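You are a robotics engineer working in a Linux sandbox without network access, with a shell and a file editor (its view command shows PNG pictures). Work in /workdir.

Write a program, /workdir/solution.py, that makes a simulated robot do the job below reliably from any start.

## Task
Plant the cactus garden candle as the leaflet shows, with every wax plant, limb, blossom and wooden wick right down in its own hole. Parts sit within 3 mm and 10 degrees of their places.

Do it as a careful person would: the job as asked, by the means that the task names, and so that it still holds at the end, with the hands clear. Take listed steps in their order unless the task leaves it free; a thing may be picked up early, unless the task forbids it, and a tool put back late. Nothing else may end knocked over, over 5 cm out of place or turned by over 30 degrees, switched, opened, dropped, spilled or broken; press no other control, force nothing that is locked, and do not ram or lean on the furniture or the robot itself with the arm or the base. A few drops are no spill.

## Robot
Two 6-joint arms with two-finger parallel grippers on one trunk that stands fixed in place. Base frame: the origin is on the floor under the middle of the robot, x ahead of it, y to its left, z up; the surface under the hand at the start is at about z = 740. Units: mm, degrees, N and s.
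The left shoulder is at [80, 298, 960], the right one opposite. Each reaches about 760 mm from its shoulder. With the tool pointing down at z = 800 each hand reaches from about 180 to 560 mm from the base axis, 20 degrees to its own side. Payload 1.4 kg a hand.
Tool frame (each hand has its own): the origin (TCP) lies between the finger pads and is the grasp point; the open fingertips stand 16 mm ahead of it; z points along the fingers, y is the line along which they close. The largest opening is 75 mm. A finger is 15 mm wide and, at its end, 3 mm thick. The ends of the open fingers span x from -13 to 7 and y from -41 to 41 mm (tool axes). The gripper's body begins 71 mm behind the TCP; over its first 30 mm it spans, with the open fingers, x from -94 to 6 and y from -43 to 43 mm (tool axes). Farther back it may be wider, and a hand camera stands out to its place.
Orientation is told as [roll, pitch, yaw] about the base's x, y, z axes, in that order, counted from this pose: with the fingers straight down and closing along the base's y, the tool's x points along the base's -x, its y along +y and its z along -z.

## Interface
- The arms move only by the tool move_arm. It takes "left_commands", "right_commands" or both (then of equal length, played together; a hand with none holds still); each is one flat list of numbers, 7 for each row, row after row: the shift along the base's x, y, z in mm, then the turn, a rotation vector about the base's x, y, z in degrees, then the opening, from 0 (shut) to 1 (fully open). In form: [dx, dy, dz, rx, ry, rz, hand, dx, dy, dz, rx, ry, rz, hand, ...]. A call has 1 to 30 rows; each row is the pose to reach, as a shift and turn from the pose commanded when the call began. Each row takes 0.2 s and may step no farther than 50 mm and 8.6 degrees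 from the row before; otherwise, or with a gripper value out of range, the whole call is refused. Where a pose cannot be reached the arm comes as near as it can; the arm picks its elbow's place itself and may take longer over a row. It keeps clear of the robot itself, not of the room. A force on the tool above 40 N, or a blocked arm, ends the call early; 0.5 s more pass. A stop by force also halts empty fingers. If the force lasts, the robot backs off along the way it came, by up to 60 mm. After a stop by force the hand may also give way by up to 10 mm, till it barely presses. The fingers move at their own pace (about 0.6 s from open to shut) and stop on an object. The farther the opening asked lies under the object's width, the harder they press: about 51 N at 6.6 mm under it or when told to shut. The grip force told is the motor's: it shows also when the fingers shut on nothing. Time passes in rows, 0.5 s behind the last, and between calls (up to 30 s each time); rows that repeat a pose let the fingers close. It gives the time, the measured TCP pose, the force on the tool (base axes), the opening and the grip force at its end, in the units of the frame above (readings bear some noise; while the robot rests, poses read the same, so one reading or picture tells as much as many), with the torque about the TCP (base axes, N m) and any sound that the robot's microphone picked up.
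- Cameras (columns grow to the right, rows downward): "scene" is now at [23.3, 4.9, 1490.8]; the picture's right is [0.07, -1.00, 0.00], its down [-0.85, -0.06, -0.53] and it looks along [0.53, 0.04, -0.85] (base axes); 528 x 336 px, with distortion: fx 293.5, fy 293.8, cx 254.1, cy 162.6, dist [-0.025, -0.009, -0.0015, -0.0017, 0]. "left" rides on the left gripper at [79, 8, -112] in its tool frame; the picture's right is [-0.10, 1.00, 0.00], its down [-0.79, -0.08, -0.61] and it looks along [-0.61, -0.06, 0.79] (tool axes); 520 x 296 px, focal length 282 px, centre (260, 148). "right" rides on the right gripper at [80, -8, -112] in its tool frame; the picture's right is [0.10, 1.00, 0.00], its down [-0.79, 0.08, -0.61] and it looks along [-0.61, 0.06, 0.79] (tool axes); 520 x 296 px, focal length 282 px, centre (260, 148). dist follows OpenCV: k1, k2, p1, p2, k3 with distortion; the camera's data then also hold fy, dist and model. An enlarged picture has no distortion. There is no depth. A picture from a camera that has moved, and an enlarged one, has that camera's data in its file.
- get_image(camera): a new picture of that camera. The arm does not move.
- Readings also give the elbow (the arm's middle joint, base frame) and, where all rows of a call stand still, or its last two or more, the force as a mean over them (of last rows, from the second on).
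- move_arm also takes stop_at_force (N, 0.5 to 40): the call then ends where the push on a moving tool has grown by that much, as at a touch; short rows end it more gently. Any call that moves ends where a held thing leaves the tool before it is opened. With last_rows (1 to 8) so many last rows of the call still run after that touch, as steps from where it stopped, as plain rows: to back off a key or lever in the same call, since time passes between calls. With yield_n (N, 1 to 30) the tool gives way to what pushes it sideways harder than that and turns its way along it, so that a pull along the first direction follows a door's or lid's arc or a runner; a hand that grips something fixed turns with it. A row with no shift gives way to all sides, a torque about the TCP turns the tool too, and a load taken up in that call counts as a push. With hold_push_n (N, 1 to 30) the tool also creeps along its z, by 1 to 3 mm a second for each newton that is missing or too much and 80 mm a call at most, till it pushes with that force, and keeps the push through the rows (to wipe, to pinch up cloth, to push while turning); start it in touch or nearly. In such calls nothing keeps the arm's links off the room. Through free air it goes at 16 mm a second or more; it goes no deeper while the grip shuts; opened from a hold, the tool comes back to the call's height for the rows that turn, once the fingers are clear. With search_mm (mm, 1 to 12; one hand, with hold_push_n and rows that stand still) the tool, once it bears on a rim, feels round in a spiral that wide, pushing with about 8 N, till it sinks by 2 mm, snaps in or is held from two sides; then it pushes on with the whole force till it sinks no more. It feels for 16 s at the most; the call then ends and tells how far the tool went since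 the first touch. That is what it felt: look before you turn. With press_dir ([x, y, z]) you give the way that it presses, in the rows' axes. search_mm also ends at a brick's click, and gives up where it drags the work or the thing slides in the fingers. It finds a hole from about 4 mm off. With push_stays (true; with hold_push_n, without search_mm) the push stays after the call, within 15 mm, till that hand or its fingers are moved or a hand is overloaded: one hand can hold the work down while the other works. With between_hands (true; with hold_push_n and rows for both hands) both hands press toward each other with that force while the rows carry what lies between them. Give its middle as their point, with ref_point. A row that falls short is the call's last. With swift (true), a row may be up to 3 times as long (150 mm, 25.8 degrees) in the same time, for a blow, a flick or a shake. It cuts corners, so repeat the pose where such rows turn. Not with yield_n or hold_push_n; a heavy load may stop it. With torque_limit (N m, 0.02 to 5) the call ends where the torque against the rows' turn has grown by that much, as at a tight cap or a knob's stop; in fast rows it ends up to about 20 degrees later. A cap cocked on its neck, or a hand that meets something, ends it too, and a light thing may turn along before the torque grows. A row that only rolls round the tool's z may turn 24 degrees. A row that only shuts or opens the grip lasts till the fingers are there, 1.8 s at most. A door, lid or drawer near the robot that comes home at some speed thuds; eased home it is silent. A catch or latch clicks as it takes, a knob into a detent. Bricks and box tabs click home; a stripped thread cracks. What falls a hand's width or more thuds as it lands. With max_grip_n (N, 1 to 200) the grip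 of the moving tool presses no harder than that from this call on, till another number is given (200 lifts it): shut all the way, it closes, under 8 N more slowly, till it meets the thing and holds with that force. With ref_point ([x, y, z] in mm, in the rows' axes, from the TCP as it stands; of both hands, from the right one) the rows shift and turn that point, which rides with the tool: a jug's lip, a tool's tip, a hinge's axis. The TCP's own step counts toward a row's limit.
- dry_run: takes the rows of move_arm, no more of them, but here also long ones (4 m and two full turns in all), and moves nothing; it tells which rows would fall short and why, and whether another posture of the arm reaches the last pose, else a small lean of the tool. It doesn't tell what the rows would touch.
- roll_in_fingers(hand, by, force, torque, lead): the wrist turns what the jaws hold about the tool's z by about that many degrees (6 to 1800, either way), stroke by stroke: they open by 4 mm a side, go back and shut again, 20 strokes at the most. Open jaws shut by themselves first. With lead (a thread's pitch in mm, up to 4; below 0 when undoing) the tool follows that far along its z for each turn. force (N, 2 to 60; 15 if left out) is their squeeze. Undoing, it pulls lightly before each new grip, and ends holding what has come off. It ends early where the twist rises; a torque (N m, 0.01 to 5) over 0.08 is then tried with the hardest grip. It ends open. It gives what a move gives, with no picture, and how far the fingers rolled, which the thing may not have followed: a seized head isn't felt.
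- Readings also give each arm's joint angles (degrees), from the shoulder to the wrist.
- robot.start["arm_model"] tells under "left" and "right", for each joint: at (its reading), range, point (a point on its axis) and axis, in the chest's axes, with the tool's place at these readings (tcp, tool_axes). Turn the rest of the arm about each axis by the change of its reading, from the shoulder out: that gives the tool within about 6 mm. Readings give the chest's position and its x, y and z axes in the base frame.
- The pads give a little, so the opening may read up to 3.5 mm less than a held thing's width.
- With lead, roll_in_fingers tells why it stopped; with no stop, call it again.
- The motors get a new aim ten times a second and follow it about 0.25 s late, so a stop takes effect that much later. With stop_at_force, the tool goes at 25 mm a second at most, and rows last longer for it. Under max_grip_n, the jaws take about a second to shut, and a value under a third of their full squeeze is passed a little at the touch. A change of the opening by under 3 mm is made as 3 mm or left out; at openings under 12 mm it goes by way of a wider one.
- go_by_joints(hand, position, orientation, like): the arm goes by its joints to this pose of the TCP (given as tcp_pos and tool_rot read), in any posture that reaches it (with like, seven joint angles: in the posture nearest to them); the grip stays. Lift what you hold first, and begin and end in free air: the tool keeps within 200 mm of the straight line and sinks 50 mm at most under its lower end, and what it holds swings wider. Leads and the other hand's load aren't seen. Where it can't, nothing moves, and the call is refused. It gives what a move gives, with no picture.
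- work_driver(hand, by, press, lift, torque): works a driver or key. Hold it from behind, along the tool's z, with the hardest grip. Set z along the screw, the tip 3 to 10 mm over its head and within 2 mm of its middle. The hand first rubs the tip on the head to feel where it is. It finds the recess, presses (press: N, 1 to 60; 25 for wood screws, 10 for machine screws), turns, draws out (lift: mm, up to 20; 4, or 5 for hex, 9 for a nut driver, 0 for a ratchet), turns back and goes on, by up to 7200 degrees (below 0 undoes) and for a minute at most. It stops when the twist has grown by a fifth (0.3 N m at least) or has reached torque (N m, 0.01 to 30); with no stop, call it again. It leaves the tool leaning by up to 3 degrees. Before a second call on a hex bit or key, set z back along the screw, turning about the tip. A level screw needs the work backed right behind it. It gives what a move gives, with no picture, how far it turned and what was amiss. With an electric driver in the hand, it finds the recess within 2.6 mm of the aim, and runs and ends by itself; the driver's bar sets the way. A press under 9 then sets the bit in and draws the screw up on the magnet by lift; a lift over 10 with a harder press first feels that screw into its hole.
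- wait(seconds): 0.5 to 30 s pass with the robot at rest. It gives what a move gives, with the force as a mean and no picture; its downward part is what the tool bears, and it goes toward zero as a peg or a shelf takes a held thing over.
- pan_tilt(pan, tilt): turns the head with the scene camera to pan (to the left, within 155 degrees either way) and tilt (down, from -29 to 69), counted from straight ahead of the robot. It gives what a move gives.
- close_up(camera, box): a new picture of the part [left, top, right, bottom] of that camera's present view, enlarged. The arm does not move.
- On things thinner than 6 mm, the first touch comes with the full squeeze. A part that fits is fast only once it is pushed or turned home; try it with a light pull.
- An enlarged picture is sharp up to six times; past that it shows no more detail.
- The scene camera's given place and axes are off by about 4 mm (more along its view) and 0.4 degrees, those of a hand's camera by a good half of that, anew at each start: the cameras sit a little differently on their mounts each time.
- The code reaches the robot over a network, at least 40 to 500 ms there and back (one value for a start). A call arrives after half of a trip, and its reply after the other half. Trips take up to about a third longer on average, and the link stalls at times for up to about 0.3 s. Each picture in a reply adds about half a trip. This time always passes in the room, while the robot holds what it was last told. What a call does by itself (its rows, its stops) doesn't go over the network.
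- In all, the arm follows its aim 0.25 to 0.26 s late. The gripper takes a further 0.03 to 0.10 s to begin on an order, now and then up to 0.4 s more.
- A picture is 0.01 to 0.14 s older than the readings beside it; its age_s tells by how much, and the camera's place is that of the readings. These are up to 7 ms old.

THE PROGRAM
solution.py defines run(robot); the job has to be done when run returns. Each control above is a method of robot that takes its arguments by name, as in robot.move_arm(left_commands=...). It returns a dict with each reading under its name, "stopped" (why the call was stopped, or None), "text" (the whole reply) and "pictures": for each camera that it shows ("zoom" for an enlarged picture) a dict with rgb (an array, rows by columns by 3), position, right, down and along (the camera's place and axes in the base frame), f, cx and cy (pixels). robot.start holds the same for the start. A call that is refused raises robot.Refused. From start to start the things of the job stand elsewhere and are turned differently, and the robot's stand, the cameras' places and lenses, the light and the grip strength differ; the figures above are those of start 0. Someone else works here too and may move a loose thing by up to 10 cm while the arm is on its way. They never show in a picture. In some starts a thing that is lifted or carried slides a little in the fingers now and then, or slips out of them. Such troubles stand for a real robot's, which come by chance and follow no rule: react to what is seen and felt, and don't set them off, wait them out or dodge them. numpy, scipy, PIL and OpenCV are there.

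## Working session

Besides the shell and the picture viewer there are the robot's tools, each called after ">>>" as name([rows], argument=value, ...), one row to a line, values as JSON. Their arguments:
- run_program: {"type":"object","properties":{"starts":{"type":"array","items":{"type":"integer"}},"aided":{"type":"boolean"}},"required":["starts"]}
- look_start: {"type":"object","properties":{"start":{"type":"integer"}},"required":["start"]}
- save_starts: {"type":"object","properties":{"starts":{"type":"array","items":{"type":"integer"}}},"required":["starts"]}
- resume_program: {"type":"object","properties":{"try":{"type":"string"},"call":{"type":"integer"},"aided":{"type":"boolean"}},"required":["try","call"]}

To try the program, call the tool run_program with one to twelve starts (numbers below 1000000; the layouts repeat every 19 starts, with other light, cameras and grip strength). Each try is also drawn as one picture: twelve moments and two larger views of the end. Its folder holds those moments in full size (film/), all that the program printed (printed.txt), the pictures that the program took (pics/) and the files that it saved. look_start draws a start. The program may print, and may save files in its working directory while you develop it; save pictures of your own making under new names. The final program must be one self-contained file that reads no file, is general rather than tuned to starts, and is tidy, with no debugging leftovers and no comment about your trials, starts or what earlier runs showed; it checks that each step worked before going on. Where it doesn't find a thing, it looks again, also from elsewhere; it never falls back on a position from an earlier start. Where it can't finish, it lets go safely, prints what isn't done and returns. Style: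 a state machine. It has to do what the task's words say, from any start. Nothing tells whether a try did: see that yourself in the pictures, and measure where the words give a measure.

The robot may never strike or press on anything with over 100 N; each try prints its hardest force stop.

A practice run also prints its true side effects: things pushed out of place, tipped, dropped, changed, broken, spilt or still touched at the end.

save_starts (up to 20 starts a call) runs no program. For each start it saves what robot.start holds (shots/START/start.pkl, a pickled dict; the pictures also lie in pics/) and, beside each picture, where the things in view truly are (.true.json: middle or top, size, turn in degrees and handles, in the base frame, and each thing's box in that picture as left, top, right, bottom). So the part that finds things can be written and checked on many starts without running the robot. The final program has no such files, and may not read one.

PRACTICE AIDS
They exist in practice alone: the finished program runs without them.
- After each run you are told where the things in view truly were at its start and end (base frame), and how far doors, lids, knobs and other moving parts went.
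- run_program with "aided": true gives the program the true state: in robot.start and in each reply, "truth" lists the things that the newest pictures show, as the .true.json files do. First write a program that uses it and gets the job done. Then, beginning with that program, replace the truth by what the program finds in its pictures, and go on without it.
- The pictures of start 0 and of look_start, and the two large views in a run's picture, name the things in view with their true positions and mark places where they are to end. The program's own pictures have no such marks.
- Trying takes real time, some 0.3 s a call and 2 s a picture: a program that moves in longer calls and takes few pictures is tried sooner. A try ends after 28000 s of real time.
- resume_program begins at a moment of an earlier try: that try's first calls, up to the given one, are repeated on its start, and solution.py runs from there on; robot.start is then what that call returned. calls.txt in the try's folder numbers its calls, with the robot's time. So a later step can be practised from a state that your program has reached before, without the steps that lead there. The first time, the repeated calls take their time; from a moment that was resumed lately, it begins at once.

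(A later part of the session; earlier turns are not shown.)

```bash
cd /workdir && cat src/60_room.py
```

```text
# ----------------------------------------------------------------- the room
KIT = [("large barrel", "green"), ("trunk", "green"), ("large pad", "lime"), ("small barrel", "teal"),
       ("wick", "brown"), ("wick", "brown"), ("leafy rosette", "purple"), ("plump rosette", "green"),
       ("rose", "red"), ("plump rosette", "blue"), ("pale rosette", "white"), ("blossom", "pink"),
       ("blossom", "yellow"), ("blossom", "orange"), ("arm", "green"), ("arm", "green"),
       ("small pad", "lime"), ("small pad", "lime")]
PARKING = {name: np.array([25.0 * side, -45, 120, 70, 0, 0]) for name, side in SIDE.items()}
PEDESTAL = [block((-300, 158), (-480, 480), (0, 895)), block((-300, 80), (-90, 90), (0, 1600))]
LOOSE_HEIGHT = block((-280, 260), (-WALLS, WALLS), (TABLE, 850))


class Part:
    def __init__(self, kind, colour):
        self.kind, self.colour = kind, colour
        self.pose, self.merit, self.views, self.doubtful = None, 0.0, [], False

    def __str__(self):
        return f"{self.colour} {self.kind}"

    def body(self):
        return [(solid, self.pose) for solid in SOLIDS[self.kind]]

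    def points(self):
        return apply(self.pose, PART_CLOUDS[self.kind].points)

    def middle(self):
        return apply(self.pose, MIDDLES[self.kind])


class Room:
    """The robot, the parts, and the ways to see where they are."""

    def __init__(self, robot):
        self.link = Link(robot)
        self.head = Head(self.link)
        self.hands = left, right = [Hand(self.link, name) for name in SIDE]
        left.other, right.other = right, left
        self.parts = [Part(*entry) for entry in KIT]
        self.leaflet, self.wary, self.terrains = [], True, {}

    def lying(self):
        """The parts that have a known place and are in no hand."""
        return [part for part in self.parts if part.pose is not None and all(hand.part is not part for hand in self.hands)]

    def robot(self):
        return [piece for hand in self.hands for piece in hand.body()]

    def terrain(self, without=None):
        """All that is in the way. While the robot is wary, parts may stand anywhere."""
        parts = [part for part in self.lying() if part is not without]
        body = self.leaflet + [(solid, self.link.base) for solid in PEDESTAL] + [(LOOSE_HEIGHT, np.eye(4))] * self.wary
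        key = (len(body), *(part.pose.tobytes() for part in parts))
        if key not in self.terrains:
            heights = raise_ground(GROUND, [piece for part in parts for piece in part.body()])
            self.terrains = dict(list(self.terrains.items())[-1:]) | {key: Terrain(heights, body)}
        return self.terrains[key]

    def go(self, hand, q):
        """Moves an arm clear of all else; the other arm makes way if it has to."""
        for makes_way in (not hand.aloof(q[None])[0], True):
            if makes_way and not hand.other.part:
                hand.other.reach(PARKING[hand.other.name], self.terrain())
            if hand.reach(q, self.terrain()):
                return
        raise Trouble(f"the {hand.name} arm has no clear way")

    def park(self):
        for hand in sorted(self.hands, key=lambda hand: -hand.tool()[2, 3]):
            self.go(hand, PARKING[hand.name])
            hand.grip(FULL_OPENING)

    def find_board(self):
        """Finds the board and the leaflet with the scene camera."""
        for pan, tilt, zoom in ((0, 52, 2.6), (0, 52, 2.0), (4, 48, 2.3), (-4, 56, 3.0)):
            self.link.base = np.eye(4)
            self.head.turn(pan, tilt)
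            view = self.head.look(np.array([560, -20, WAX]), zoom)
            board = find_trough(view.ground(dark_spots(view.rgb, 11)[:, :2], WAX))
            if board is None:
                continue
            self.link.base = inverse(board)
            views = [self.head.look(np.array([-50, y, STAND_TOP]), 4, learn=True) for y in (0, -260, 260)]
            self.head.wide.cast = colour_cast(views)
            leaflet = find_leaflet(self.head.look(np.array([200, 0, 860]), 2.2))
            if leaflet is not None:
                self.leaflet = [(solid, leaflet) for solid in LEAFLET]
                return
        raise Trouble("the trough and its leaflet are not in sight")

    def calibrate(self, hand):
        """Shows the holes to a hand's camera from postures that differ as much as can be."""
        side, terrain = SIDE[hand.name], self.terrain()
        q, cameras = map(np.concatenate, zip(*(hand.lookouts(np.array([-30, side * y, WAX]), (230, 300))
                                               for y in (0, 120, 240))))
        marks = hand.marks_in_view(cameras)
        good = np.flatnonzero((marks > 6) & (hand.frames(q)[-1][:, 2, 3] > 885))
        good = good[hand.room(q[good], terrain, least=5) == TIERS]
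        q, cameras, marks = q[good], cameras[good], marks[good]
        steepest = (marks - 25 * cameras[:, 2, 2] - np.abs(q[:, 4:]).sum(1) / 10).argmax()
        chosen, fingers = [steepest], []
        for _ in range(9):
            chosen.append((cdist(q * [2, 1, 1, 1, 1, 0.6], q[chosen] * [2, 1, 1, 1, 1, 0.6]).min(1) + marks).argmax())
        while chosen:
            if not hand.reach(q[chosen.pop(0)], terrain):
                continue
            chosen.sort(key=lambda k: np.abs(q[k] - hand.aim).max())
            hand.look()
            if len(fingers) < 4:
                fingers.append(hand.zoom(hand.tool()[:3, 3], 32))
                if len(fingers) == 4:
                    hand.find_fingers(fingers)
        if len(hand.calibration.sightings) < 6:
            raise Trouble(f"the {hand.name} camera does not find the holes")
        hand.cast = colour_cast([sighting[1] for sighting in hand.calibration.sightings])

    def visible(self, points, eye, body, without=None):
        return 1 - hidden(points, eye, self.terrain(without).heights, body + self.leaflet).mean()

    def face(self, hand, points, eyes, slope, part):
        """Brings a free hand's camera to where it sees the points well, and otherwise than other eyes do."""
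        X = points.mean(0)
        q, cameras = hand.lookouts(X, (210, 270, 350, 470))
        q, cameras = np.vstack([hand.aim, q]), np.concatenate([[hand.cameras(hand.aim)], cameras])
        ways, distances = unit(cameras[:, :3, 3] - X), np.linalg.norm(cameras[:, :3, 3] - X, axis=1)
        slopes = np.degrees(np.arcsin(ways[:, 2])).clip(1)
        worth = (0.25 * np.minimum(hand.marks_in_view(cameras), 4) - (np.log(slopes / slope) / 0.33) ** 2
                 - distances / 170 - np.linalg.norm((q - hand.aim) * LEVERS, axis=1) / 700)
        for eye in eyes:
            worth -= 4 * (ways @ unit(eye - X)) ** 4
        worth[0] += 0.7 if in_sight(cameras[0], X, 0.72) and distances[0] > 190 else -100
        other, found = hand.other.body() + (part.body()[1:] if part else []), []
        for batch in np.array_split(np.argsort(-worth)[:1500], 15):
            for k in batch[(hand.room(q[batch], self.terrain(), least=5) >= 3) & hand.aloof(q[batch])][:25]:
                own = gripper(hand.name, cameras[k] @ inverse(hand.mount), hand.opening)[:6]
                found.append((worth[k] - 7 * (1 - self.visible(points, cameras[k, :3, 3], own + other, part)), k))
            if found and max(found)[0] > worth[batch].min(initial=np.inf):
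                break
        for _, k in sorted(found, reverse=True)[:4]:
            if hand.reach(q[k], self.terrain()):
                break

    def observe(self, points, part=None, movers=(), slope=42, focus=None, before=()):
        """Enlarged views of some points from the cameras that see them.

        The movers first find new sides from which they see the points, or at least a focus among them.
        """
        points = points[::1 + len(points) // 40]
        X = points.mean(0)
        radius = np.linalg.norm(points - X, axis=1).max() + 16
        eyes = [hand.cameras(hand.aim)[:3, 3] for hand in self.hands if hand not in movers] + [view.eye for view in before]
        for hand in sorted(movers, key=lambda hand: -SIDE[hand.name] * X[1]):
            self.face(hand, points if focus is None else focus, eyes, slope, part)
            eyes.append(hand.cameras(hand.aim)[:3, 3])
        views = []
        for hand in movers if before else self.hands:
            if hand.wide is None and in_sight(hand.cameras(hand.aim), X, 0.95):
                hand.look()
            if (hand.wide and hand.wide.shows(X, 10)
                    and self.visible(points, hand.wide.eye, hand.in_view() + hand.other.body(), part) > 0.25):
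                views.append(hand.zoom(X, radius))
        if all(view.hand for view in before) and self.visible(points, self.head.wide.eye, self.robot(), part) > 0.4:
            views.append(self.head.look(X, 6))
        for view in views:
            view.robot = self.robot()
        return views

    def sight(self, view, colour, X, part=None, leeway=0.15):
        """What a view tells of a part near X, apart from the robot and the other things."""
        inside, outside = segment(view, colour, view.scale(X), leeway)
        dark = view.rgb.max(2) < min(0.5 * np.percentile(view.rgb.max(2), 97), 110)
        robot = silhouette(view, view.robot, 2) | silhouette(view, view.robot, 9) & dark
        leaflet = silhouette(view, self.leaflet, 3)
        others = [other for other in self.parts if other is not part and other.pose is not None]

        def covers(test, grow):
            return silhouette(view, [piece for other in others if test(other) for piece in other.body()], grow)

        def behind(other):
            return np.linalg.norm(other.middle() - view.eye) > np.linalg.norm(X - view.eye) + 8

        like, ahead = covers(lambda other: alike(colour, other.colour), 1.8), covers(lambda other: other.colour == "white", 1.8)
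        if self.leaflet and (apply(inverse(self.leaflet[0][1]), np.array([X, view.eye]))[:, 2] * [-1, 1] > 0).all():
            ahead |= leaflet
        if colour == "white":
            inside &= ~robot
        elif part and part.pose is not None:
            foreign = (off_colour(view.chroma, colour) > view.nearest + 0.3) & (view.rgb.max(2) > 28) & ~inside
            outside |= foreign & covers(behind, 1) & ~covers(lambda other: not behind(other), 2) & ~like
        return Sight(view, inside & ~like & ~ahead, outside & ~robot & ~ahead, leaflet | morph(like, cv2.MORPH_DILATE, 2))

    def refit(self, part, views, shift, turn, reach=5, about=None, pegs=False):
        """Fits a part near its known pose, and mends the places of the views and their hands by what the fit shows."""
        sights = [self.sight(view, part.colour, part.middle(), part) for view in views]
        for k, view in enumerate(views):
            if part.colour == "white" and abs(unit(view.eye - part.middle()) @ part.pose[:3, 2]) < 0.4 and view.hand and view.hand.part is not part:
                sights[k] = Sight(view, *np.zeros((2, *view.size[::-1]), bool))
            sights[k].peg = find_peg(view, part.kind, part.pose) if pegs else None
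        if part.colour == "white" and all(sight.peg is None for sight in sights):
            turn = turn / 4
        fit = fit_part(part.kind, sights, part.pose, shift, turn, reach, about) if views else None
        if not fit or fit.agree < 0.04 + 2.5 * fit.clash + 0.5 * fit.spill:
            return False
        for view, miss, slack in zip(views, fit.shifts, fit.slacks):
            view.mend(miss, slack)
        part.pose = fit.pose
        for hand in self.hands:
            if hand.part is part:
                hand.hold = inverse(hand.tool()) @ fit.pose
        return True

    def sits(self, part, seat):
        """Whether a part is seen to sit in a seat. If not, its place is in doubt."""
        for movers in ([], self.hands):
            part.pose = seat
            seen = self.refit(part, self.observe(part.points(), part, movers, 30), np.array([0.4, 0.4, 2]), 2, 4, frame(p=seat[:3, 3]))
            part.pose, part.doubtful = seat, not (seen and same_place(part.kind, part.pose, seat, 2.5, 8))
            if not part.doubtful:
                break
        return not part.doubtful

    def missing(self, colour=None):
        return [part for part in self.parts if part.pose is None and colour in (None, part.colour)]

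    def tiles(self, places, zoom):
        views, robot = [self.head.look(np.array([x, y, STAND_TOP]), zoom) for x, y in places], self.robot()
        for view in views:
            view.robot = robot
        return views

    def sweep(self, slope):
        """Wide views of the whole table from the hands' cameras."""
        views = []
        for y in (420, 220, 20, -20, -220, -420):
            hand = self.hands[y < 0]
            for x in (-160, 110):
                self.face(hand, np.array([x, y, WAX + 5]) + 30 * CROSS * [1, 1, 0], [], slope, None)
                hand.look()
                hand.wide.robot = self.robot()
                views.append(hand.wide)
            if y in (20, -420):
                self.go(hand, PARKING[hand.name])
        return views

    def patches(self, view, colour):
        """Areas, places and radii of the patches of a colour on the table that no known thing accounts for."""
        scale = view.scale(view.ground(view.size / 2, STAND_TOP))
        known = [piece for part in self.parts if part.pose is not None for piece in part.body()]
        mask = segment(view, colour, scale, 0)[0] & ~silhouette(view, self.leaflet + view.robot + known, 3)
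        mask = morph(mask, cv2.MORPH_OPEN, (8 if colour == "white" else 1.5) * scale)
        _, _, stats, centres = cv2.connectedComponentsWithStats(mask.astype(np.uint8))
        high, low = (view.ground(centres[1:], z + 12) for z in (WAX, BOARD))
        X = np.where(ground_at(high)[:, None] >= WAX, high, low)
        sizes = stats[1:] / view.scale(X)[:, None]
        areas, radii = sizes[:, 4] / view.scale(X), sizes[:, 2:4].max(1) / 2
        good = (areas > 30) & (radii < 110) & (np.abs(X[:, :2] - [-10, 0]) < [265, WALLS - 10]).all(1)
        return list(zip(areas[good], X[good], radii[good].clip(18)))

    def search(self, part, views, X, radius):
        """The best fit of a part within a radius of X, or None."""
        sights, near = [self.sight(view, part.colour, X, part) for view in views], turned((-radius, radius), (radius, radius))
        blobs = [sight.inside & silhouette(sight.view, [(near, frame(p=X))]) & ~silhouette(sight.view, self.leaflet, 3)
                 for sight in sights]
        areas = np.array([blob.sum() / view.scale(X) ** 2 for blob, view in zip(blobs, views)])
        starts = [pose for k in np.argsort(-areas)[:2] if areas[k] > 0.02 * SIZES[part.kind] ** 2
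                  for pose in guesses(part.kind, sights[k], blobs[k], X[2] - 30, 3 if SYMMETRY[part.kind] > 1 else 6)]
        return search_part(part.kind, sights, starts) if starts else None

    def identify(self, colour, X, radius):
        """Looks closely at a patch of colour and takes it for the missing part that suits it best, if one does."""
        views, parts = [], {str(part): part for part in self.missing() if alike(part.colour, colour)}.values()
        for slope in (42, 65):
            views += self.observe(X + radius * CROSS * [1, 1, 0.4], None, self.hands, slope, before=views)
            fits = [(part, self.search(part, views, X, radius + 6)) for part in parts] if views else []
            fits = [(part, fit) for part, fit in fits if fit and fit.merit > (0.22 if part.colour == colour else 0.7)]
            part, fit = max(fits, key=lambda entry: (entry[1].merit - 0.15) * SIZES[entry[0].kind], default=(None, None))
            if len(views) > 1 and (fit.merit > 0.7 if fit else len(views) > 2):
                break
        if fit:
            part.pose, part.merit, part.views, part.doubtful = fit.pose, fit.merit, views, False
        return bool(fit)

    def pursue(self, colour, views):
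        """Follows up the patches of a colour in some views until no part of that colour is missing."""
        vain = []
        while self.missing(colour) and len(vain) < 4:
            leads = [patch for view in views for patch in self.patches(view, colour)]
            leads = [lead[1:] for lead in sorted(leads, key=lambda lead: -lead[0])]
            if colour == "brown":
                leads = [(apply(seat, 10 * UP), 20) for seat in SEATS["wick"][2:] if self.vacant(seat[:3, 3])] + leads
            leads = [(X, radius) for X, radius in leads if all(np.linalg.norm(X - seen) > 20 for seen in vain)]
            if not leads:
                return
            if not self.identify(colour, *leads[0]):
                vain.append(leads[0][0])

    def survey(self):
        """Finds the parts whose places are not known: with the scene camera first, then with the hands' cameras."""
        for part in [part for part in self.lying() if part.doubtful]:
            X, part.pose, self.wary = part.middle(), None, True
            self.identify(part.colour, X, SIZES[part.kind] / 2)
        sought = self.missing()
        for slope in (None, 75, 45):
            if self.missing():
                self.park()
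                self.wary = True
                views = self.sweep(slope) if slope else self.tiles([(x, y) for x in (-150, 110) for y in (465, 155, -155, -465)], 3.6)
                for colour in ("green", "teal", "lime", "purple", "red", "blue", "pink", "yellow", "orange", "white", "brown"):
                    self.pursue(colour, views)
        self.wary = False
        for part in sorted(sought, key=lambda part: -part.merit):
            if part.pose is not None and part.merit < 0.75:
                fit = self.search(part, part.views, part.middle(), SIZES[part.kind] / 2)
                if fit and fit.merit > part.merit:
                    part.pose, part.merit = fit.pose, fit.merit
            part.views = []
        self.link.free = np.array([self.vacant(mark) for mark in MARKS])

    def vacant(self, hole):
        return all(np.linalg.norm(part.pose[:3, 3] - hole) > 6 for part in self.lying())

    def fits(self, part, seat):
        """Whether a part can be lowered into a seat without meeting another."""
        points = PART_CLOUDS[part.kind].points
        X = apply(shifted(seat, 3 * UP), points[points[:, 2] >= 0])
        return self.terrain(part).room(X[None], np.array(0))[0] > 0

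    def audit(self):
        """Forgets the places of the parts that the scene camera shows to be elsewhere."""
        for view in self.tiles([(-60, y) for y in (340, 0, -340)], 2.8):
            for part in self.lying():
                if part.colour not in ("white", "brown") and view.shows(part.middle(), 25):
                    core = morph(silhouette(view, part.body()), cv2.MORPH_ERODE, 2)
                    sight = self.sight(view, part.colour, part.middle(), part)
                    if (core & sight.outside).sum() > 0.45 * core.sum() and not hidden(part.middle()[None], view.eye)[0]:
                        part.pose = None
```

```bash
cd /workdir && cat src/35_fit.py
```

```text
# ------------------------------------------------- finding a part's outline
def disc(radius):
    offsets = np.arange(-int(radius), int(radius) + 1)
    return (np.hypot(offsets, offsets[:, None]) <= radius + 0.3).astype(np.uint8)


def morph(mask, operation, radius):
    return cv2.morphologyEx(mask.astype(np.uint8), operation, disc(radius)) > 0


def filled(mask, area):
    """A mask without its holes of up to so many pixels."""
    _, labels, stats, _ = cv2.connectedComponentsWithStats((~mask).astype(np.uint8), connectivity=4)
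    return mask | (stats[:, cv2.CC_STAT_AREA] <= area)[labels]


def detail(view, scale):
    """The strength of fine edges."""
    grey = np.log(view.rgb.mean(2).astype(np.float32) + 12)
    sigma = max(0.15 * scale, 0.7)
    fine = np.abs(cv2.GaussianBlur(grey, (0, 0), sigma) - cv2.GaussianBlur(grey, (0, 0), 2.2 * sigma))
    return cv2.GaussianBlur(fine, (0, 0), 1.5 * sigma)


def segment(view, colour, scale, leeway):
    """The pixels of a colour, and those that are of no part's colour. White stands out by its creases alone."""
    if colour == "white":
        fine = detail(view, scale)
        pale = (np.abs(view.chroma - BOARD_CHROMA) < 0.2) & (view.rgb.max(2) > 0.3 * np.percentile(view.rgb, 80))
        creases = pale & (fine > 2.4 * np.percentile(fine, 30) + 0.003)
        leaves = filled(morph(creases, cv2.MORPH_CLOSE, 0.5 * scale), 25 * scale ** 2)
        inside = morph(morph(leaves, cv2.MORPH_OPEN, 2 * scale + 2.5), cv2.MORPH_ERODE, max(0.55 * scale, 2))
    else:
        off = off_colour(view.chroma, colour)
        inside = filled((off < view.plain) & (off < 0.5) & (off <= view.nearest + leeway), 20 * scale ** 2)
    if colour == "brown":
        inside = morph(morph(inside, cv2.MORPH_OPEN, 1), cv2.MORPH_DILATE, 1 + scale / 6)
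    return inside, ~inside & (view.plain < view.nearest + leeway) & (view.rgb.max(2) > 28)


def silhouette(view, body, grow=0.0):
    """The pixels that a body covers if it is grown by some millimetres."""
    mask = np.zeros(view.size[::-1], np.uint8)
    for solid, pose in body:
        X = apply(pose, solid.corners)
        depth = (X - view.eye) @ view.pose[:3, 2]
        if depth.max() > 20:
            ahead, behind = depth > 15, depth <= 15
            share = (depth[ahead, None] - 15) / (depth[ahead, None] - depth[behind])
            cuts = X[ahead, None] + share[..., None] * (X[behind] - X[ahead, None])
            uv = view.project(np.vstack([X[ahead], cuts.reshape(-1, 3)])) - 0.5
            hull = cv2.convexHull((16 * uv.clip(-20000, 20000)).astype(np.int32))
            cv2.fillConvexPoly(mask, hull, 1, shift=4)
            if grow:
                cv2.polylines(mask, [hull], True, 1, int(min(2 * grow * view.f / max(depth.mean(), 100), 200)) + 1, shift=4)
    return mask > 0


def sample(image, uv):
    return cv2.remap(image, uv[None].astype(np.float32) - 0.5, None, cv2.INTER_LINEAR, borderMode=cv2.BORDER_REPLICATE)[0]


def distance_to(mask):
    return np.minimum(cv2.distanceTransform((~mask).astype(np.uint8), cv2.DIST_L2, 5), 1000)


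def slopes_of(image, blur):
    image = cv2.GaussianBlur(image.astype(np.float32), (0, 0), blur)
    return (cv2.Sobel(image, -1, 1, 0) + 1j * cv2.Sobel(image, -1, 0, 1)) / 8


def slide(view, solid, poses, point, covered, dark):
    """Slides the bare outline of a small solid, in each of some poses, over the edges in a picture.

    It gives the pixel of a point of the solid where the outline lies best, or None if that is in doubt.
    """
    scale = view.scale(poses[0][:3, 3])
    blur, pad = max(0.2 * scale, 0.8), int(6 * scale)
    field = scale * slopes_of(np.log(view.rgb + 12.0), blur)
    field, power, grain = (-field.mean(2), 1, 0.06) if dark else ((field ** 2).mean(2), 2, 0.01)
    field = np.pad(field / (np.abs(field) + grain) * ~silhouette(view, view.robot, 1), pad)
    shifts, scores = np.mgrid[-pad:pad + 1, -pad:pad + 1].reshape(2, -1).T[:, ::-1], []
    pixels = np.concatenate([view.project(apply(pose, point)) + shifts for pose in poses])
    for pose in poses:
        normals = slopes_of(silhouette(view, [(solid, pose)]), blur)
        rim = np.abs(normals) > 0.8 * np.abs(normals).max()
        windows = [field[row:row + 2 * pad + 1, col:col + 2 * pad + 1] * np.exp(-1j * power * np.angle(normals[row, col]))
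                   for row, col in np.argwhere(rim & ~covered(pose))]
        score = sum(windows, np.zeros((2 * pad + 1,) * 2)).real.ravel() / max(len(windows), 0.6 * rim.sum(), 1)
        scores.append(score - 0.003 * (shifts ** 2).sum(1) / scale ** 2 - 0.003 * apart(pose, poses[0])[1])
    scores = np.concatenate(scores)
    best = pixels[scores.argmax()]
    rival = scores[np.linalg.norm(pixels - best, axis=1) > 2.5 * scale].max()
    return best if scores.max() > max(rival + 0.08, 0.65 if dark else 0.27) else None


def find_hole(view, size, seat, body):
    """The shift in the picture, in mm, from where a hole beside a body was expected to where it is, or None."""
    X = seat[:3, 3]
    sine = unit(view.eye - X)[2]
    a, b = np.array(size) / 2 + np.interp(sine, (0.35, 0.6), (CHAMFER, 0.2))
    mouth = turned((-0.3, a), (-0.1, a)) if a == b else block((-b, b), (-a, a), (-0.3, -0.1))
    pixel = slide(view, mouth, [seat], np.zeros(3), lambda _: silhouette(view, body), dark=True) if sine > 0.15 else None
    return None if pixel is None else (pixel - view.project(X)) / view.scale(X)


def find_peg(view, kind, pose):
    """The pixel of the middle of a part's peg, which may have swung about the part's middle, or None."""
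    (peg, *rest), middle = SOLIDS[kind], apply(pose, MIDDLES[kind])
    way = unit(view.eye - middle)
    if not rest or abs(way @ pose[:3, 2]) > 0.45 or hidden(apply(pose, [PEG_MIDDLE]), view.eye)[0]:
        return None
    turns = [rotation(np.radians(angle) * way) for angle in ((0, -12, 12, -24, 24) if SIZES[kind] < 70 else (0,))]
    robot = silhouette(view, view.robot, 0.5)
    return slide(view, peg, [frame(R, middle - R @ middle) @ pose for R in turns], PEG_MIDDLE,
                 lambda swung: robot | silhouette(view, [(solid, swung) for solid in rest], 0.5), dark=False)


class Sight:
    """What a picture tells of a part: pixels that are `inside` it, pixels that are `outside`, and neither.

    Among `cluttered` pixels other things may have the part's colour. `peg` is the pixel of its peg's middle.
    """

    def __init__(self, view, inside, outside, cluttered=False):
        self.view, self.inside, self.outside, self.peg = view, inside, outside, None
        depth = np.where(outside, distance_to(~outside) - 0.5, 0.5 - distance_to(outside))
        smooth = cv2.GaussianBlur(depth, (0, 0), 2)
        self.fields = np.dstack([cv2.GaussianBlur(depth, (0, 0), 0.7), cv2.Sobel(smooth, -1, 1, 0),
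                                 cv2.Sobel(smooth, -1, 0, 1), distance_to(inside)])
        self.rim = np.argwhere(inside & ~morph(inside, cv2.MORPH_ERODE, 1) & ~np.asarray(cluttered))[:, ::-1] + 0.5


class Outline:
    """The outline of some solids in a sight, moved by some millimetres in the picture.

    Its comparisons give places on it, the ways in the picture that mend them, their
    misses in millimetres, the misses that are to be expected, and the lengths that they stand for.
    """

    def __init__(self, sight, solids, pose, shift):
        self.sight, self.pose, self.shift, view = sight, pose, shift, sight.view
        ends, strays, self.firsts = [], [], []
        for solid in solids:
            X = apply(pose, solid.corners)
            order = cv2.convexHull(view.project(X).astype(np.float32), returnPoints=False)[:, 0]
            pairs = np.stack([order, np.roll(order, -1)], 1)
            self.firsts.append(sum(map(len, ends)))
            ends.append(X[pairs])
            strays.append(solid.stray[pairs].mean(1))
        self.ends, self.scale = np.vstack(ends), view.scale(pose[:3, 3])
        self.strays = np.concatenate(strays) + 0.7 / self.scale
        uv = view.project(self.ends) + shift * self.scale
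        self.starts, self.steps = uv[:, 0], uv[:, 1] - uv[:, 0] + 1e-9
        self.normals = unit(self.steps[:, ::-1] * [1, -1])

    def beyond(self, pixels):
        """How far pixels lie beyond each edge, and beyond each solid."""
        edges = (pixels @ self.normals.T - (self.normals * self.starts).sum(1)) / self.scale
        return edges, np.maximum.reduceat(edges, self.firsts, axis=1)

    def places(self, edge, share):
        return self.ends[edge, 0] + share[:, None] * (self.ends[edge, 1] - self.ends[edge, 0])

    def against_edges(self):
        """Compares the visible outline with the edge of the outside pixels."""
        view, lengths = self.sight.view, np.linalg.norm(self.steps, axis=1) / self.scale
        at = np.arange(0.6, lengths.sum(), 1.2)
        edge = np.searchsorted(lengths.cumsum(), at)
        share = 1 - (lengths.cumsum()[edge] - at) / lengths[edge]
        X, pixels = self.places(edge, share), self.starts[edge] + share[:, None] * self.steps[edge]
        depth, *slope, _ = sample(self.sight.fields, pixels).T
        outward = unit(np.stack(slope, 1) + 1e-9)
        bordered = sample(self.sight.fields, pixels - depth[:, None] * outward)[:, 3] < 1.5 + 0.25 * self.scale
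        seen = (self.beyond(pixels)[1].min(1) > -0.1) & ((pixels > 1) & (pixels < view.size - 1)).all(1)
        seen[seen] = ~hidden(X[seen], view.eye)
        miss, allowed = depth / self.scale, 0.4 + 1.6 * self.strays[edge]
        self.tally = np.array([seen, seen & bordered & (np.abs(miss) < allowed), seen & (miss > allowed + 0.5)]).sum(1)
        used = seen & ((miss > 0) | (bordered & ((outward * self.normals[edge]).sum(1) > 0.5)))
        return X[used], -outward[used], miss[used], self.strays[edge[used]], 1.2

    def against_rim(self, reach):
        """Compares the outline with those inside pixels near it that it leaves bare."""
        rim, around = self.sight.rim, reach * self.scale
        rim = rim[((rim > self.starts.min(0) - around) & (rim < self.starts.max(0) + around)).all(1)]
        stride = max(int(self.scale), 1, len(rim) // 400)
        rim = rim[::stride]
        edges, solids = self.beyond(rim)
        left = (solids.min(1) > 0) & (solids.min(1) < reach)
        owner = np.searchsorted(self.firsts, np.arange(len(self.ends)), side="right") - 1
        edge = np.where(owner == solids[left].argmin(1)[:, None], edges[left], -np.inf).argmax(1)
        share = ((rim[left] - self.starts[edge]) * self.steps[edge]).sum(1) / (self.steps[edge] ** 2).sum(1)
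        return (self.places(edge, share.clip(0, 1)), self.normals[edge], solids[left].min(1), self.strays[edge],
                stride / self.scale)

    def against_peg(self):
        """Compares the middle of the peg with where it was found."""
        X = apply(self.pose, PEG_MIDDLE)
        miss = (self.sight.peg - self.sight.view.project(X)) / self.scale - self.shift
        self.tally += [15, 15 * (np.linalg.norm(miss) < 1.5), 0]
        return np.array([X, X]), np.eye(2), miss, np.full(2, 0.6), 16.0


class Fit:
    """The pose of some solids that suits the sights best, within `reach` millimetres of a guess.

    The guess holds within `spread`: millimetres along, and degrees about, the axes of the frame `about`.
    `agree` and `clash` are the shares of the outline that lie on a seen edge and on plain background.
    """

    def __init__(self, solids, sights, guess, about, spread, reach):
        slack = np.concatenate([spread] + [[sight.view.slack] * 2 for sight in sights])
        x, local = np.zeros(len(slack)), inverse(about) @ guess
        for blur in reach * np.array([1, 1, 0.7, 0.7, 0.5, 0.5, 0.3, 0.3, 0.2, 0.1, 0.1, 0.05, 0, 0, 0, 0]):
            pivot, tally, spill = about @ twist(x[:6]), np.zeros(3), 0
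            H, g = np.diag(slack ** -2.0), -x / slack ** 2
            for k, sight in enumerate(sights):
                view, own = sight.view, slice(6 + 2 * k, 8 + 2 * k)
                outline = Outline(sight, solids, pivot @ local, x[own])
                edges, rim = outline.against_edges(), outline.against_rim(5 + 1.5 * blur)
                terms = [(edges, edges[2] > 0), (rim, False)] + ([] if sight.peg is None else [(outline.against_peg(), True)])
                tally, spill = tally + outline.tally, spill + rim[4] * (rim[2] > 1 + 2 * rim[3]).sum()
                for (X, way, miss, stray, length), firm in terms:
                    slant = (way * (view.project(X) - view.centre)).sum(1) / view.f
                    push = np.column_stack([way, -slant]) @ view.pose[:3, :3].T
                    J = np.zeros((len(X), len(x)))
                    J[:, :3], J[:, own] = push @ about[:3, :3], way
                    J[:, 3:6] = np.radians(np.cross(X - pivot[:3, 3], push)) @ about[:3, :3]
                    trust = 1 / (1 + (miss / (3 * stray + 0.5 * blur)) ** 2)
                    weight = length / 4 / (stray + 0.1 * blur) ** 2 * np.where(firm, trust, 0.65 * trust ** 2)
                    H, g = H + J.T @ (J * weight[:, None]), g + J.T @ (miss * weight)
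            x = x + np.linalg.solve(H + np.diag(0.02 * H.diagonal() + 0.03), g)
        self.pose, self.shifts = about @ twist(x[:6]) @ local, x[6:].reshape(-1, 2)
        self.slacks = np.sqrt(np.linalg.inv(H).diagonal()[6:]).reshape(-1, 2).max(1)
        self.agree, self.clash, self.spill = np.append(tally[1:], spill / 1.2) / (tally[0] + 10)
        self.merit = self.agree - 2.5 * self.clash - 0.5 * min(self.spill, 0.4)


def rib_axis(sights, centre, radius):
    """The line through the centre of a ball on which its ribs meet, or None."""
    normals, weights = [], []
    for sight in sights:
        view, scale = sight.view, sight.view.scale(centre)
        grey = np.log(cv2.GaussianBlur(view.rgb[..., 1].astype(np.float32), (0, 0), max(0.2 * scale, 0.8)) + 12)
        doubled = (cv2.Sobel(grey, -1, 1, 0) + 1j * cv2.Sobel(grey, -1, 0, 1)) ** 2
        rows, cols = (index[::int(scale ** 2) + 1] for index in np.nonzero(morph(sight.inside, cv2.MORPH_ERODE, 1.5 * scale)))
        across = np.sqrt(ndimage.gaussian_filter(doubled, 0.6 * scale)[rows, cols]) * scale + 1e-9
        pixels = np.c_[cols, rows] + 0.5
        rays = view.rays(pixels)
        planes = np.cross(rays, view.rays(pixels + unit(np.c_[-across.imag, across.real])))
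        near = view.eye + rays * (rays @ (centre - view.eye))[:, None] - centre
        depth = radius ** 2 - (near ** 2).sum(1)
        hit = depth > 0.2 * radius ** 2
        outward = (near[hit] - rays[hit] * np.sqrt(depth[hit, None])) / radius
        normals.append(unit(planes[hit] - outward * (planes[hit] * outward).sum(1, keepdims=True)))
        weights.append(np.minimum(np.abs(across[hit]), 0.6) ** 2)
    normals, weights, axis = np.vstack(normals), np.concatenate(weights), np.zeros(3)
    for width in (1, 0.7, 0.5, 0.4, 0.3, 0.25, 0.2, 0.2):
        trust = weights / (1 + (normals @ axis / width) ** 2) ** 2
        axis = np.linalg.eigh(normals.T @ (normals * trust[:, None]))[1][:, 0]
    return axis if len(normals) > 10 * radius and trust.sum() > 0.4 * weights.sum() else None


def smooth_sole(kind, sights, pose):
    """Above 0 if the sights are smooth where the part would show its underside, below 0 if they are rough there."""
    votes = []
    for sight in sights:
        view = sight.view
        sole = silhouette(view, [(turned((0, SOLES[kind]), (0.1, SOLES[kind])), pose)])
        whole = silhouette(view, [(solid, pose) for solid in SOLIDS[kind]]) & sight.inside
        bare = sole & whole & ~silhouette(view, [(SOLIDS[kind][0], pose)], 1.5)
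        facing = unit(pose[:3, 3] - view.eye) @ pose[:3, 2]
        if facing > 0.2 and bare.sum() > 50 and (whole & ~sole).sum() > 50:
            fine = detail(view, 2.5 * view.scale(pose[:3, 3]))
            ratio = np.percentile(fine[bare], 80) / (np.percentile(fine[whole & ~sole], 80) + 1e-6)
            votes.append(facing * np.clip(1.6 - 3 * ratio, -1, 1))
    return np.mean(votes or 0)


def upended(pose, centre, axis):
    """The pose turned about a point by the least that lays the part's axis along `axis`."""
    R = Rotation.align_vectors([axis], [pose[:3, 2]])[0].as_matrix()
    return frame(R, centre - R @ centre) @ pose


def fit_part(kind, sights, guess, shift, turn, reach, about=None):
    """The fit of a part that is known within `shift` millimetres and `turn` degrees, about its middle or another frame."""
    def fit(pose, turn, reach):
        spread = np.r_[np.zeros(3) + shift, np.zeros(3) + turn]
        return Fit(SOLIDS[kind], sights, pose, frame(p=apply(pose, MIDDLES[kind])) if about is None else about, spread, reach)

    best = fit(guess, turn, reach)
    if kind in BALLS and about is None:
        centre = apply(best.pose, BALLS[kind][0] * UP)
        axis = rib_axis(sights, centre, BALLS[kind][1])
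        if axis is not None and np.min(turn) > 7:
            best = fit(upended(best.pose, centre, axis * np.sign(axis @ guess[:3, 2])), 1.0, 2)
        elif axis is not None:
            best.merit -= np.clip(np.linalg.norm(np.cross(axis, best.pose[:3, 2])) - 0.15, 0, 0.25)
    if kind in SOLES and about is None:
        best.merit += 0.4 * smooth_sole(kind, sights, best.pose)
    return best


def rest_height(kind, pose):
    """How far a part has to rise so that it rests on the ground, there or a little to one side."""
    X = apply(pose, PART_CLOUDS[kind].points) + 3 * CROSS[:, None] * [1, 1, 0]
    return min(np.percentile(ground_at(X) - X[..., 2], 99, axis=1), key=abs)


def guesses(kind, sight, blob, least, count):
    """Poses, unlike each other and above a least height, in which a part covers much of a blob and little else."""
    view, (rows, cols) = sight.view, np.nonzero(blob)
    spot = view.ground([cols.mean(), rows.mean()], BOARD + 15)
    shrink = min(0.6 / view.scale(spot), 1.0)
    slopes = (view.project(spot + np.eye(3)) - view.project(spot)) * shrink
    corners = [solid.corners - MIDDLES[kind] for solid in SOLIDS[kind]]
    half = int(np.linalg.norm(np.vstack(corners), axis=1).max() * np.linalg.norm(slopes, 2)) + 2
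    corner = np.array([cols.min(), rows.min()]) * shrink - 1.4 * half
    size = (np.array([np.ptp(cols), np.ptp(rows)]) * shrink + 2.8 * half + 2).astype(int)
    worth = cv2.GaussianBlur((blob & sight.inside) - np.float32(1.3) * sight.outside, (0, 0), 0.4 / shrink)
    worth = cv2.warpAffine(worth.astype(np.float32), np.c_[shrink * np.eye(2), 0.5 * shrink - 0.5 - corner], tuple(size))
    found = []
    for R in ATTITUDES[SYMMETRY[kind]]:
        shape = np.zeros((2 * half + 1, 2 * half + 1), np.uint8)
        for X in corners:
            cv2.fillConvexPoly(shape, cv2.convexHull((16 * (0.96 * X @ R.T @ slopes + half)).astype(np.int32)), 1, shift=4)
        _, score, _, at = cv2.minMaxLoc(cv2.matchTemplate(worth, shape.astype(np.float32), cv2.TM_CCORR))
        found.append((score * (1.04 if R[2, 2] > 0.99 else 1), (np.add(at, half + 0.5) + corner) / shrink, R))
    poses = []
    for _, uv, R in sorted(found, key=lambda entry: -entry[0]):
        if all(unlike(kind, R, pose[:3, :3]) > 40 for pose in poses):
            heights = max(least, TABLE) + np.arange(0, 100, 2.0)
            tries = frame(R, view.ground(uv, heights[:, None]) - R @ MIDDLES[kind])
            poses.append(next((pose for pose in tries if rest_height(kind, pose) < 2), tries[-1]))
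        if len(poses) == count:
            break
    return poses


def search_part(kind, sights, starts):
    """The best fit of a part that lies near the starting poses, or sits in a stand there."""
    def lying(pose, turn, bonus=0.0):
        fit = fit_part(kind, sights, pose, 10, turn, 8)
        rise = rest_height(kind, fit.pose)
        if rise > 4 or bonus and rise > -6:
            fit = fit_part(kind, sights, shifted(fit.pose, rise * UP), np.array([8, 8, 0.1]), turn, 3 + abs(rise) / 2)
        fit.merit += bonus - 0.02 * min(abs(rest_height(kind, fit.pose)), 8)
        return fit

    fits, round_part = [lying(pose, 20) for pose in starts], SYMMETRY[kind] > 2
    best = max(fits, key=lambda fit: fit.merit).pose
    for axis in range(1 if round_part else 3):
        fits.append(lying(best @ frame(p=MIDDLES[kind]) @ frame(axis_turn(axis, 180)) @ frame(p=-MIDDLES[kind]), 20))
    fits.append(lying(max(fits, key=lambda fit: fit.merit).pose, 8, 0.02))
    if round_part:
        fits.append(lying(upended(best, apply(best, MIDDLES[kind]), UP), 0.3, 0.08))
    middles = apply(np.array(starts + [best]), MIDDLES[kind])
    for seat in SEATS[kind][cdist(SEATS[kind][:, :2, 3], middles[:, :2]).min(1) < 30]:
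        fits.append(fit_part(kind, sights, seat, 0.3, 1.0, 3))
        fits[-1].merit += 0.08
    return max(fits, key=lambda fit: fit.merit)


# ---------------------------------------------------------------- the leaflet
LEAFLET = [block((-210, 210), (0, 299), (-6, 1))]
INK = [(-196, 181, -87, 167), (-186, 217, -77, 202), (-59, 54, 50, 40), (75, 37, 196, 37), (75, 91, 196, 91),
       (75, 37, 75, 91), (196, 37, 196, 91), (-195, 285, 30, 285), (72, 129, 196, 129), (-60, 250, -60, 264),
       (75, 250, 75, 264), (0, 205, 0, 228), (0, 75, 0, 100)]
PAPER = [(-55, 22, 195, 22), (-190, 232, -80, 228), (60, 285, 200, 285), (75, 106, 196, 106), (-190, 150, -80, 150),
         (67, 20, 67, 110), (-55, 120, 55, 120)]


def find_leaflet(view):
    """The frame of the leaflet, which leans behind the trough, from the larger marks of its print."""
    def poses(rows):
        R = axis_turn(2, rows[..., 2]) @ axis_turn(1, 30) @ np.array([[0, 0, -1], [-1, 0, 0], [0, 1, 0]])
        return frame(R, rows * [1, 1, 0] + [0, 0, TABLE])

    ink, paper = (np.vstack([np.linspace((a, b, 0), (c, d, 0), 7) for a, b, c, d in lines]) for lines in (INK, PAPER))
    grey = view.rgb.min(2).astype(np.float32)
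    dark = 1 - grey / (cv2.morphologyEx(grey, cv2.MORPH_CLOSE, np.ones((25, 25))) + 1)
    best, chance = np.array([160.0, 0, 0]), np.random.default_rng(0)
    for spread, blur in ((180, 3.5), (40, 2.5), (12, 1.5), (4, 1)):
        rows = best + chance.uniform(-1, 1, (3000, 3)) * spread * [0.5, 1, 0.12]
        image = cv2.GaussianBlur(dark, (0, 0), blur)
        shades = [cv2.remap(image, view.project(apply(poses(rows), X)).astype(np.float32) - 0.5, None, cv2.INTER_LINEAR)
                  for X in (ink, paper)]
        scores = np.sqrt(shades[0].clip(0)).mean(1) - np.sqrt(shades[1].clip(0)).mean(1)
        best = rows[scores.argmax()]
    return poses(best) if scores.max() > 0.25 else None
```

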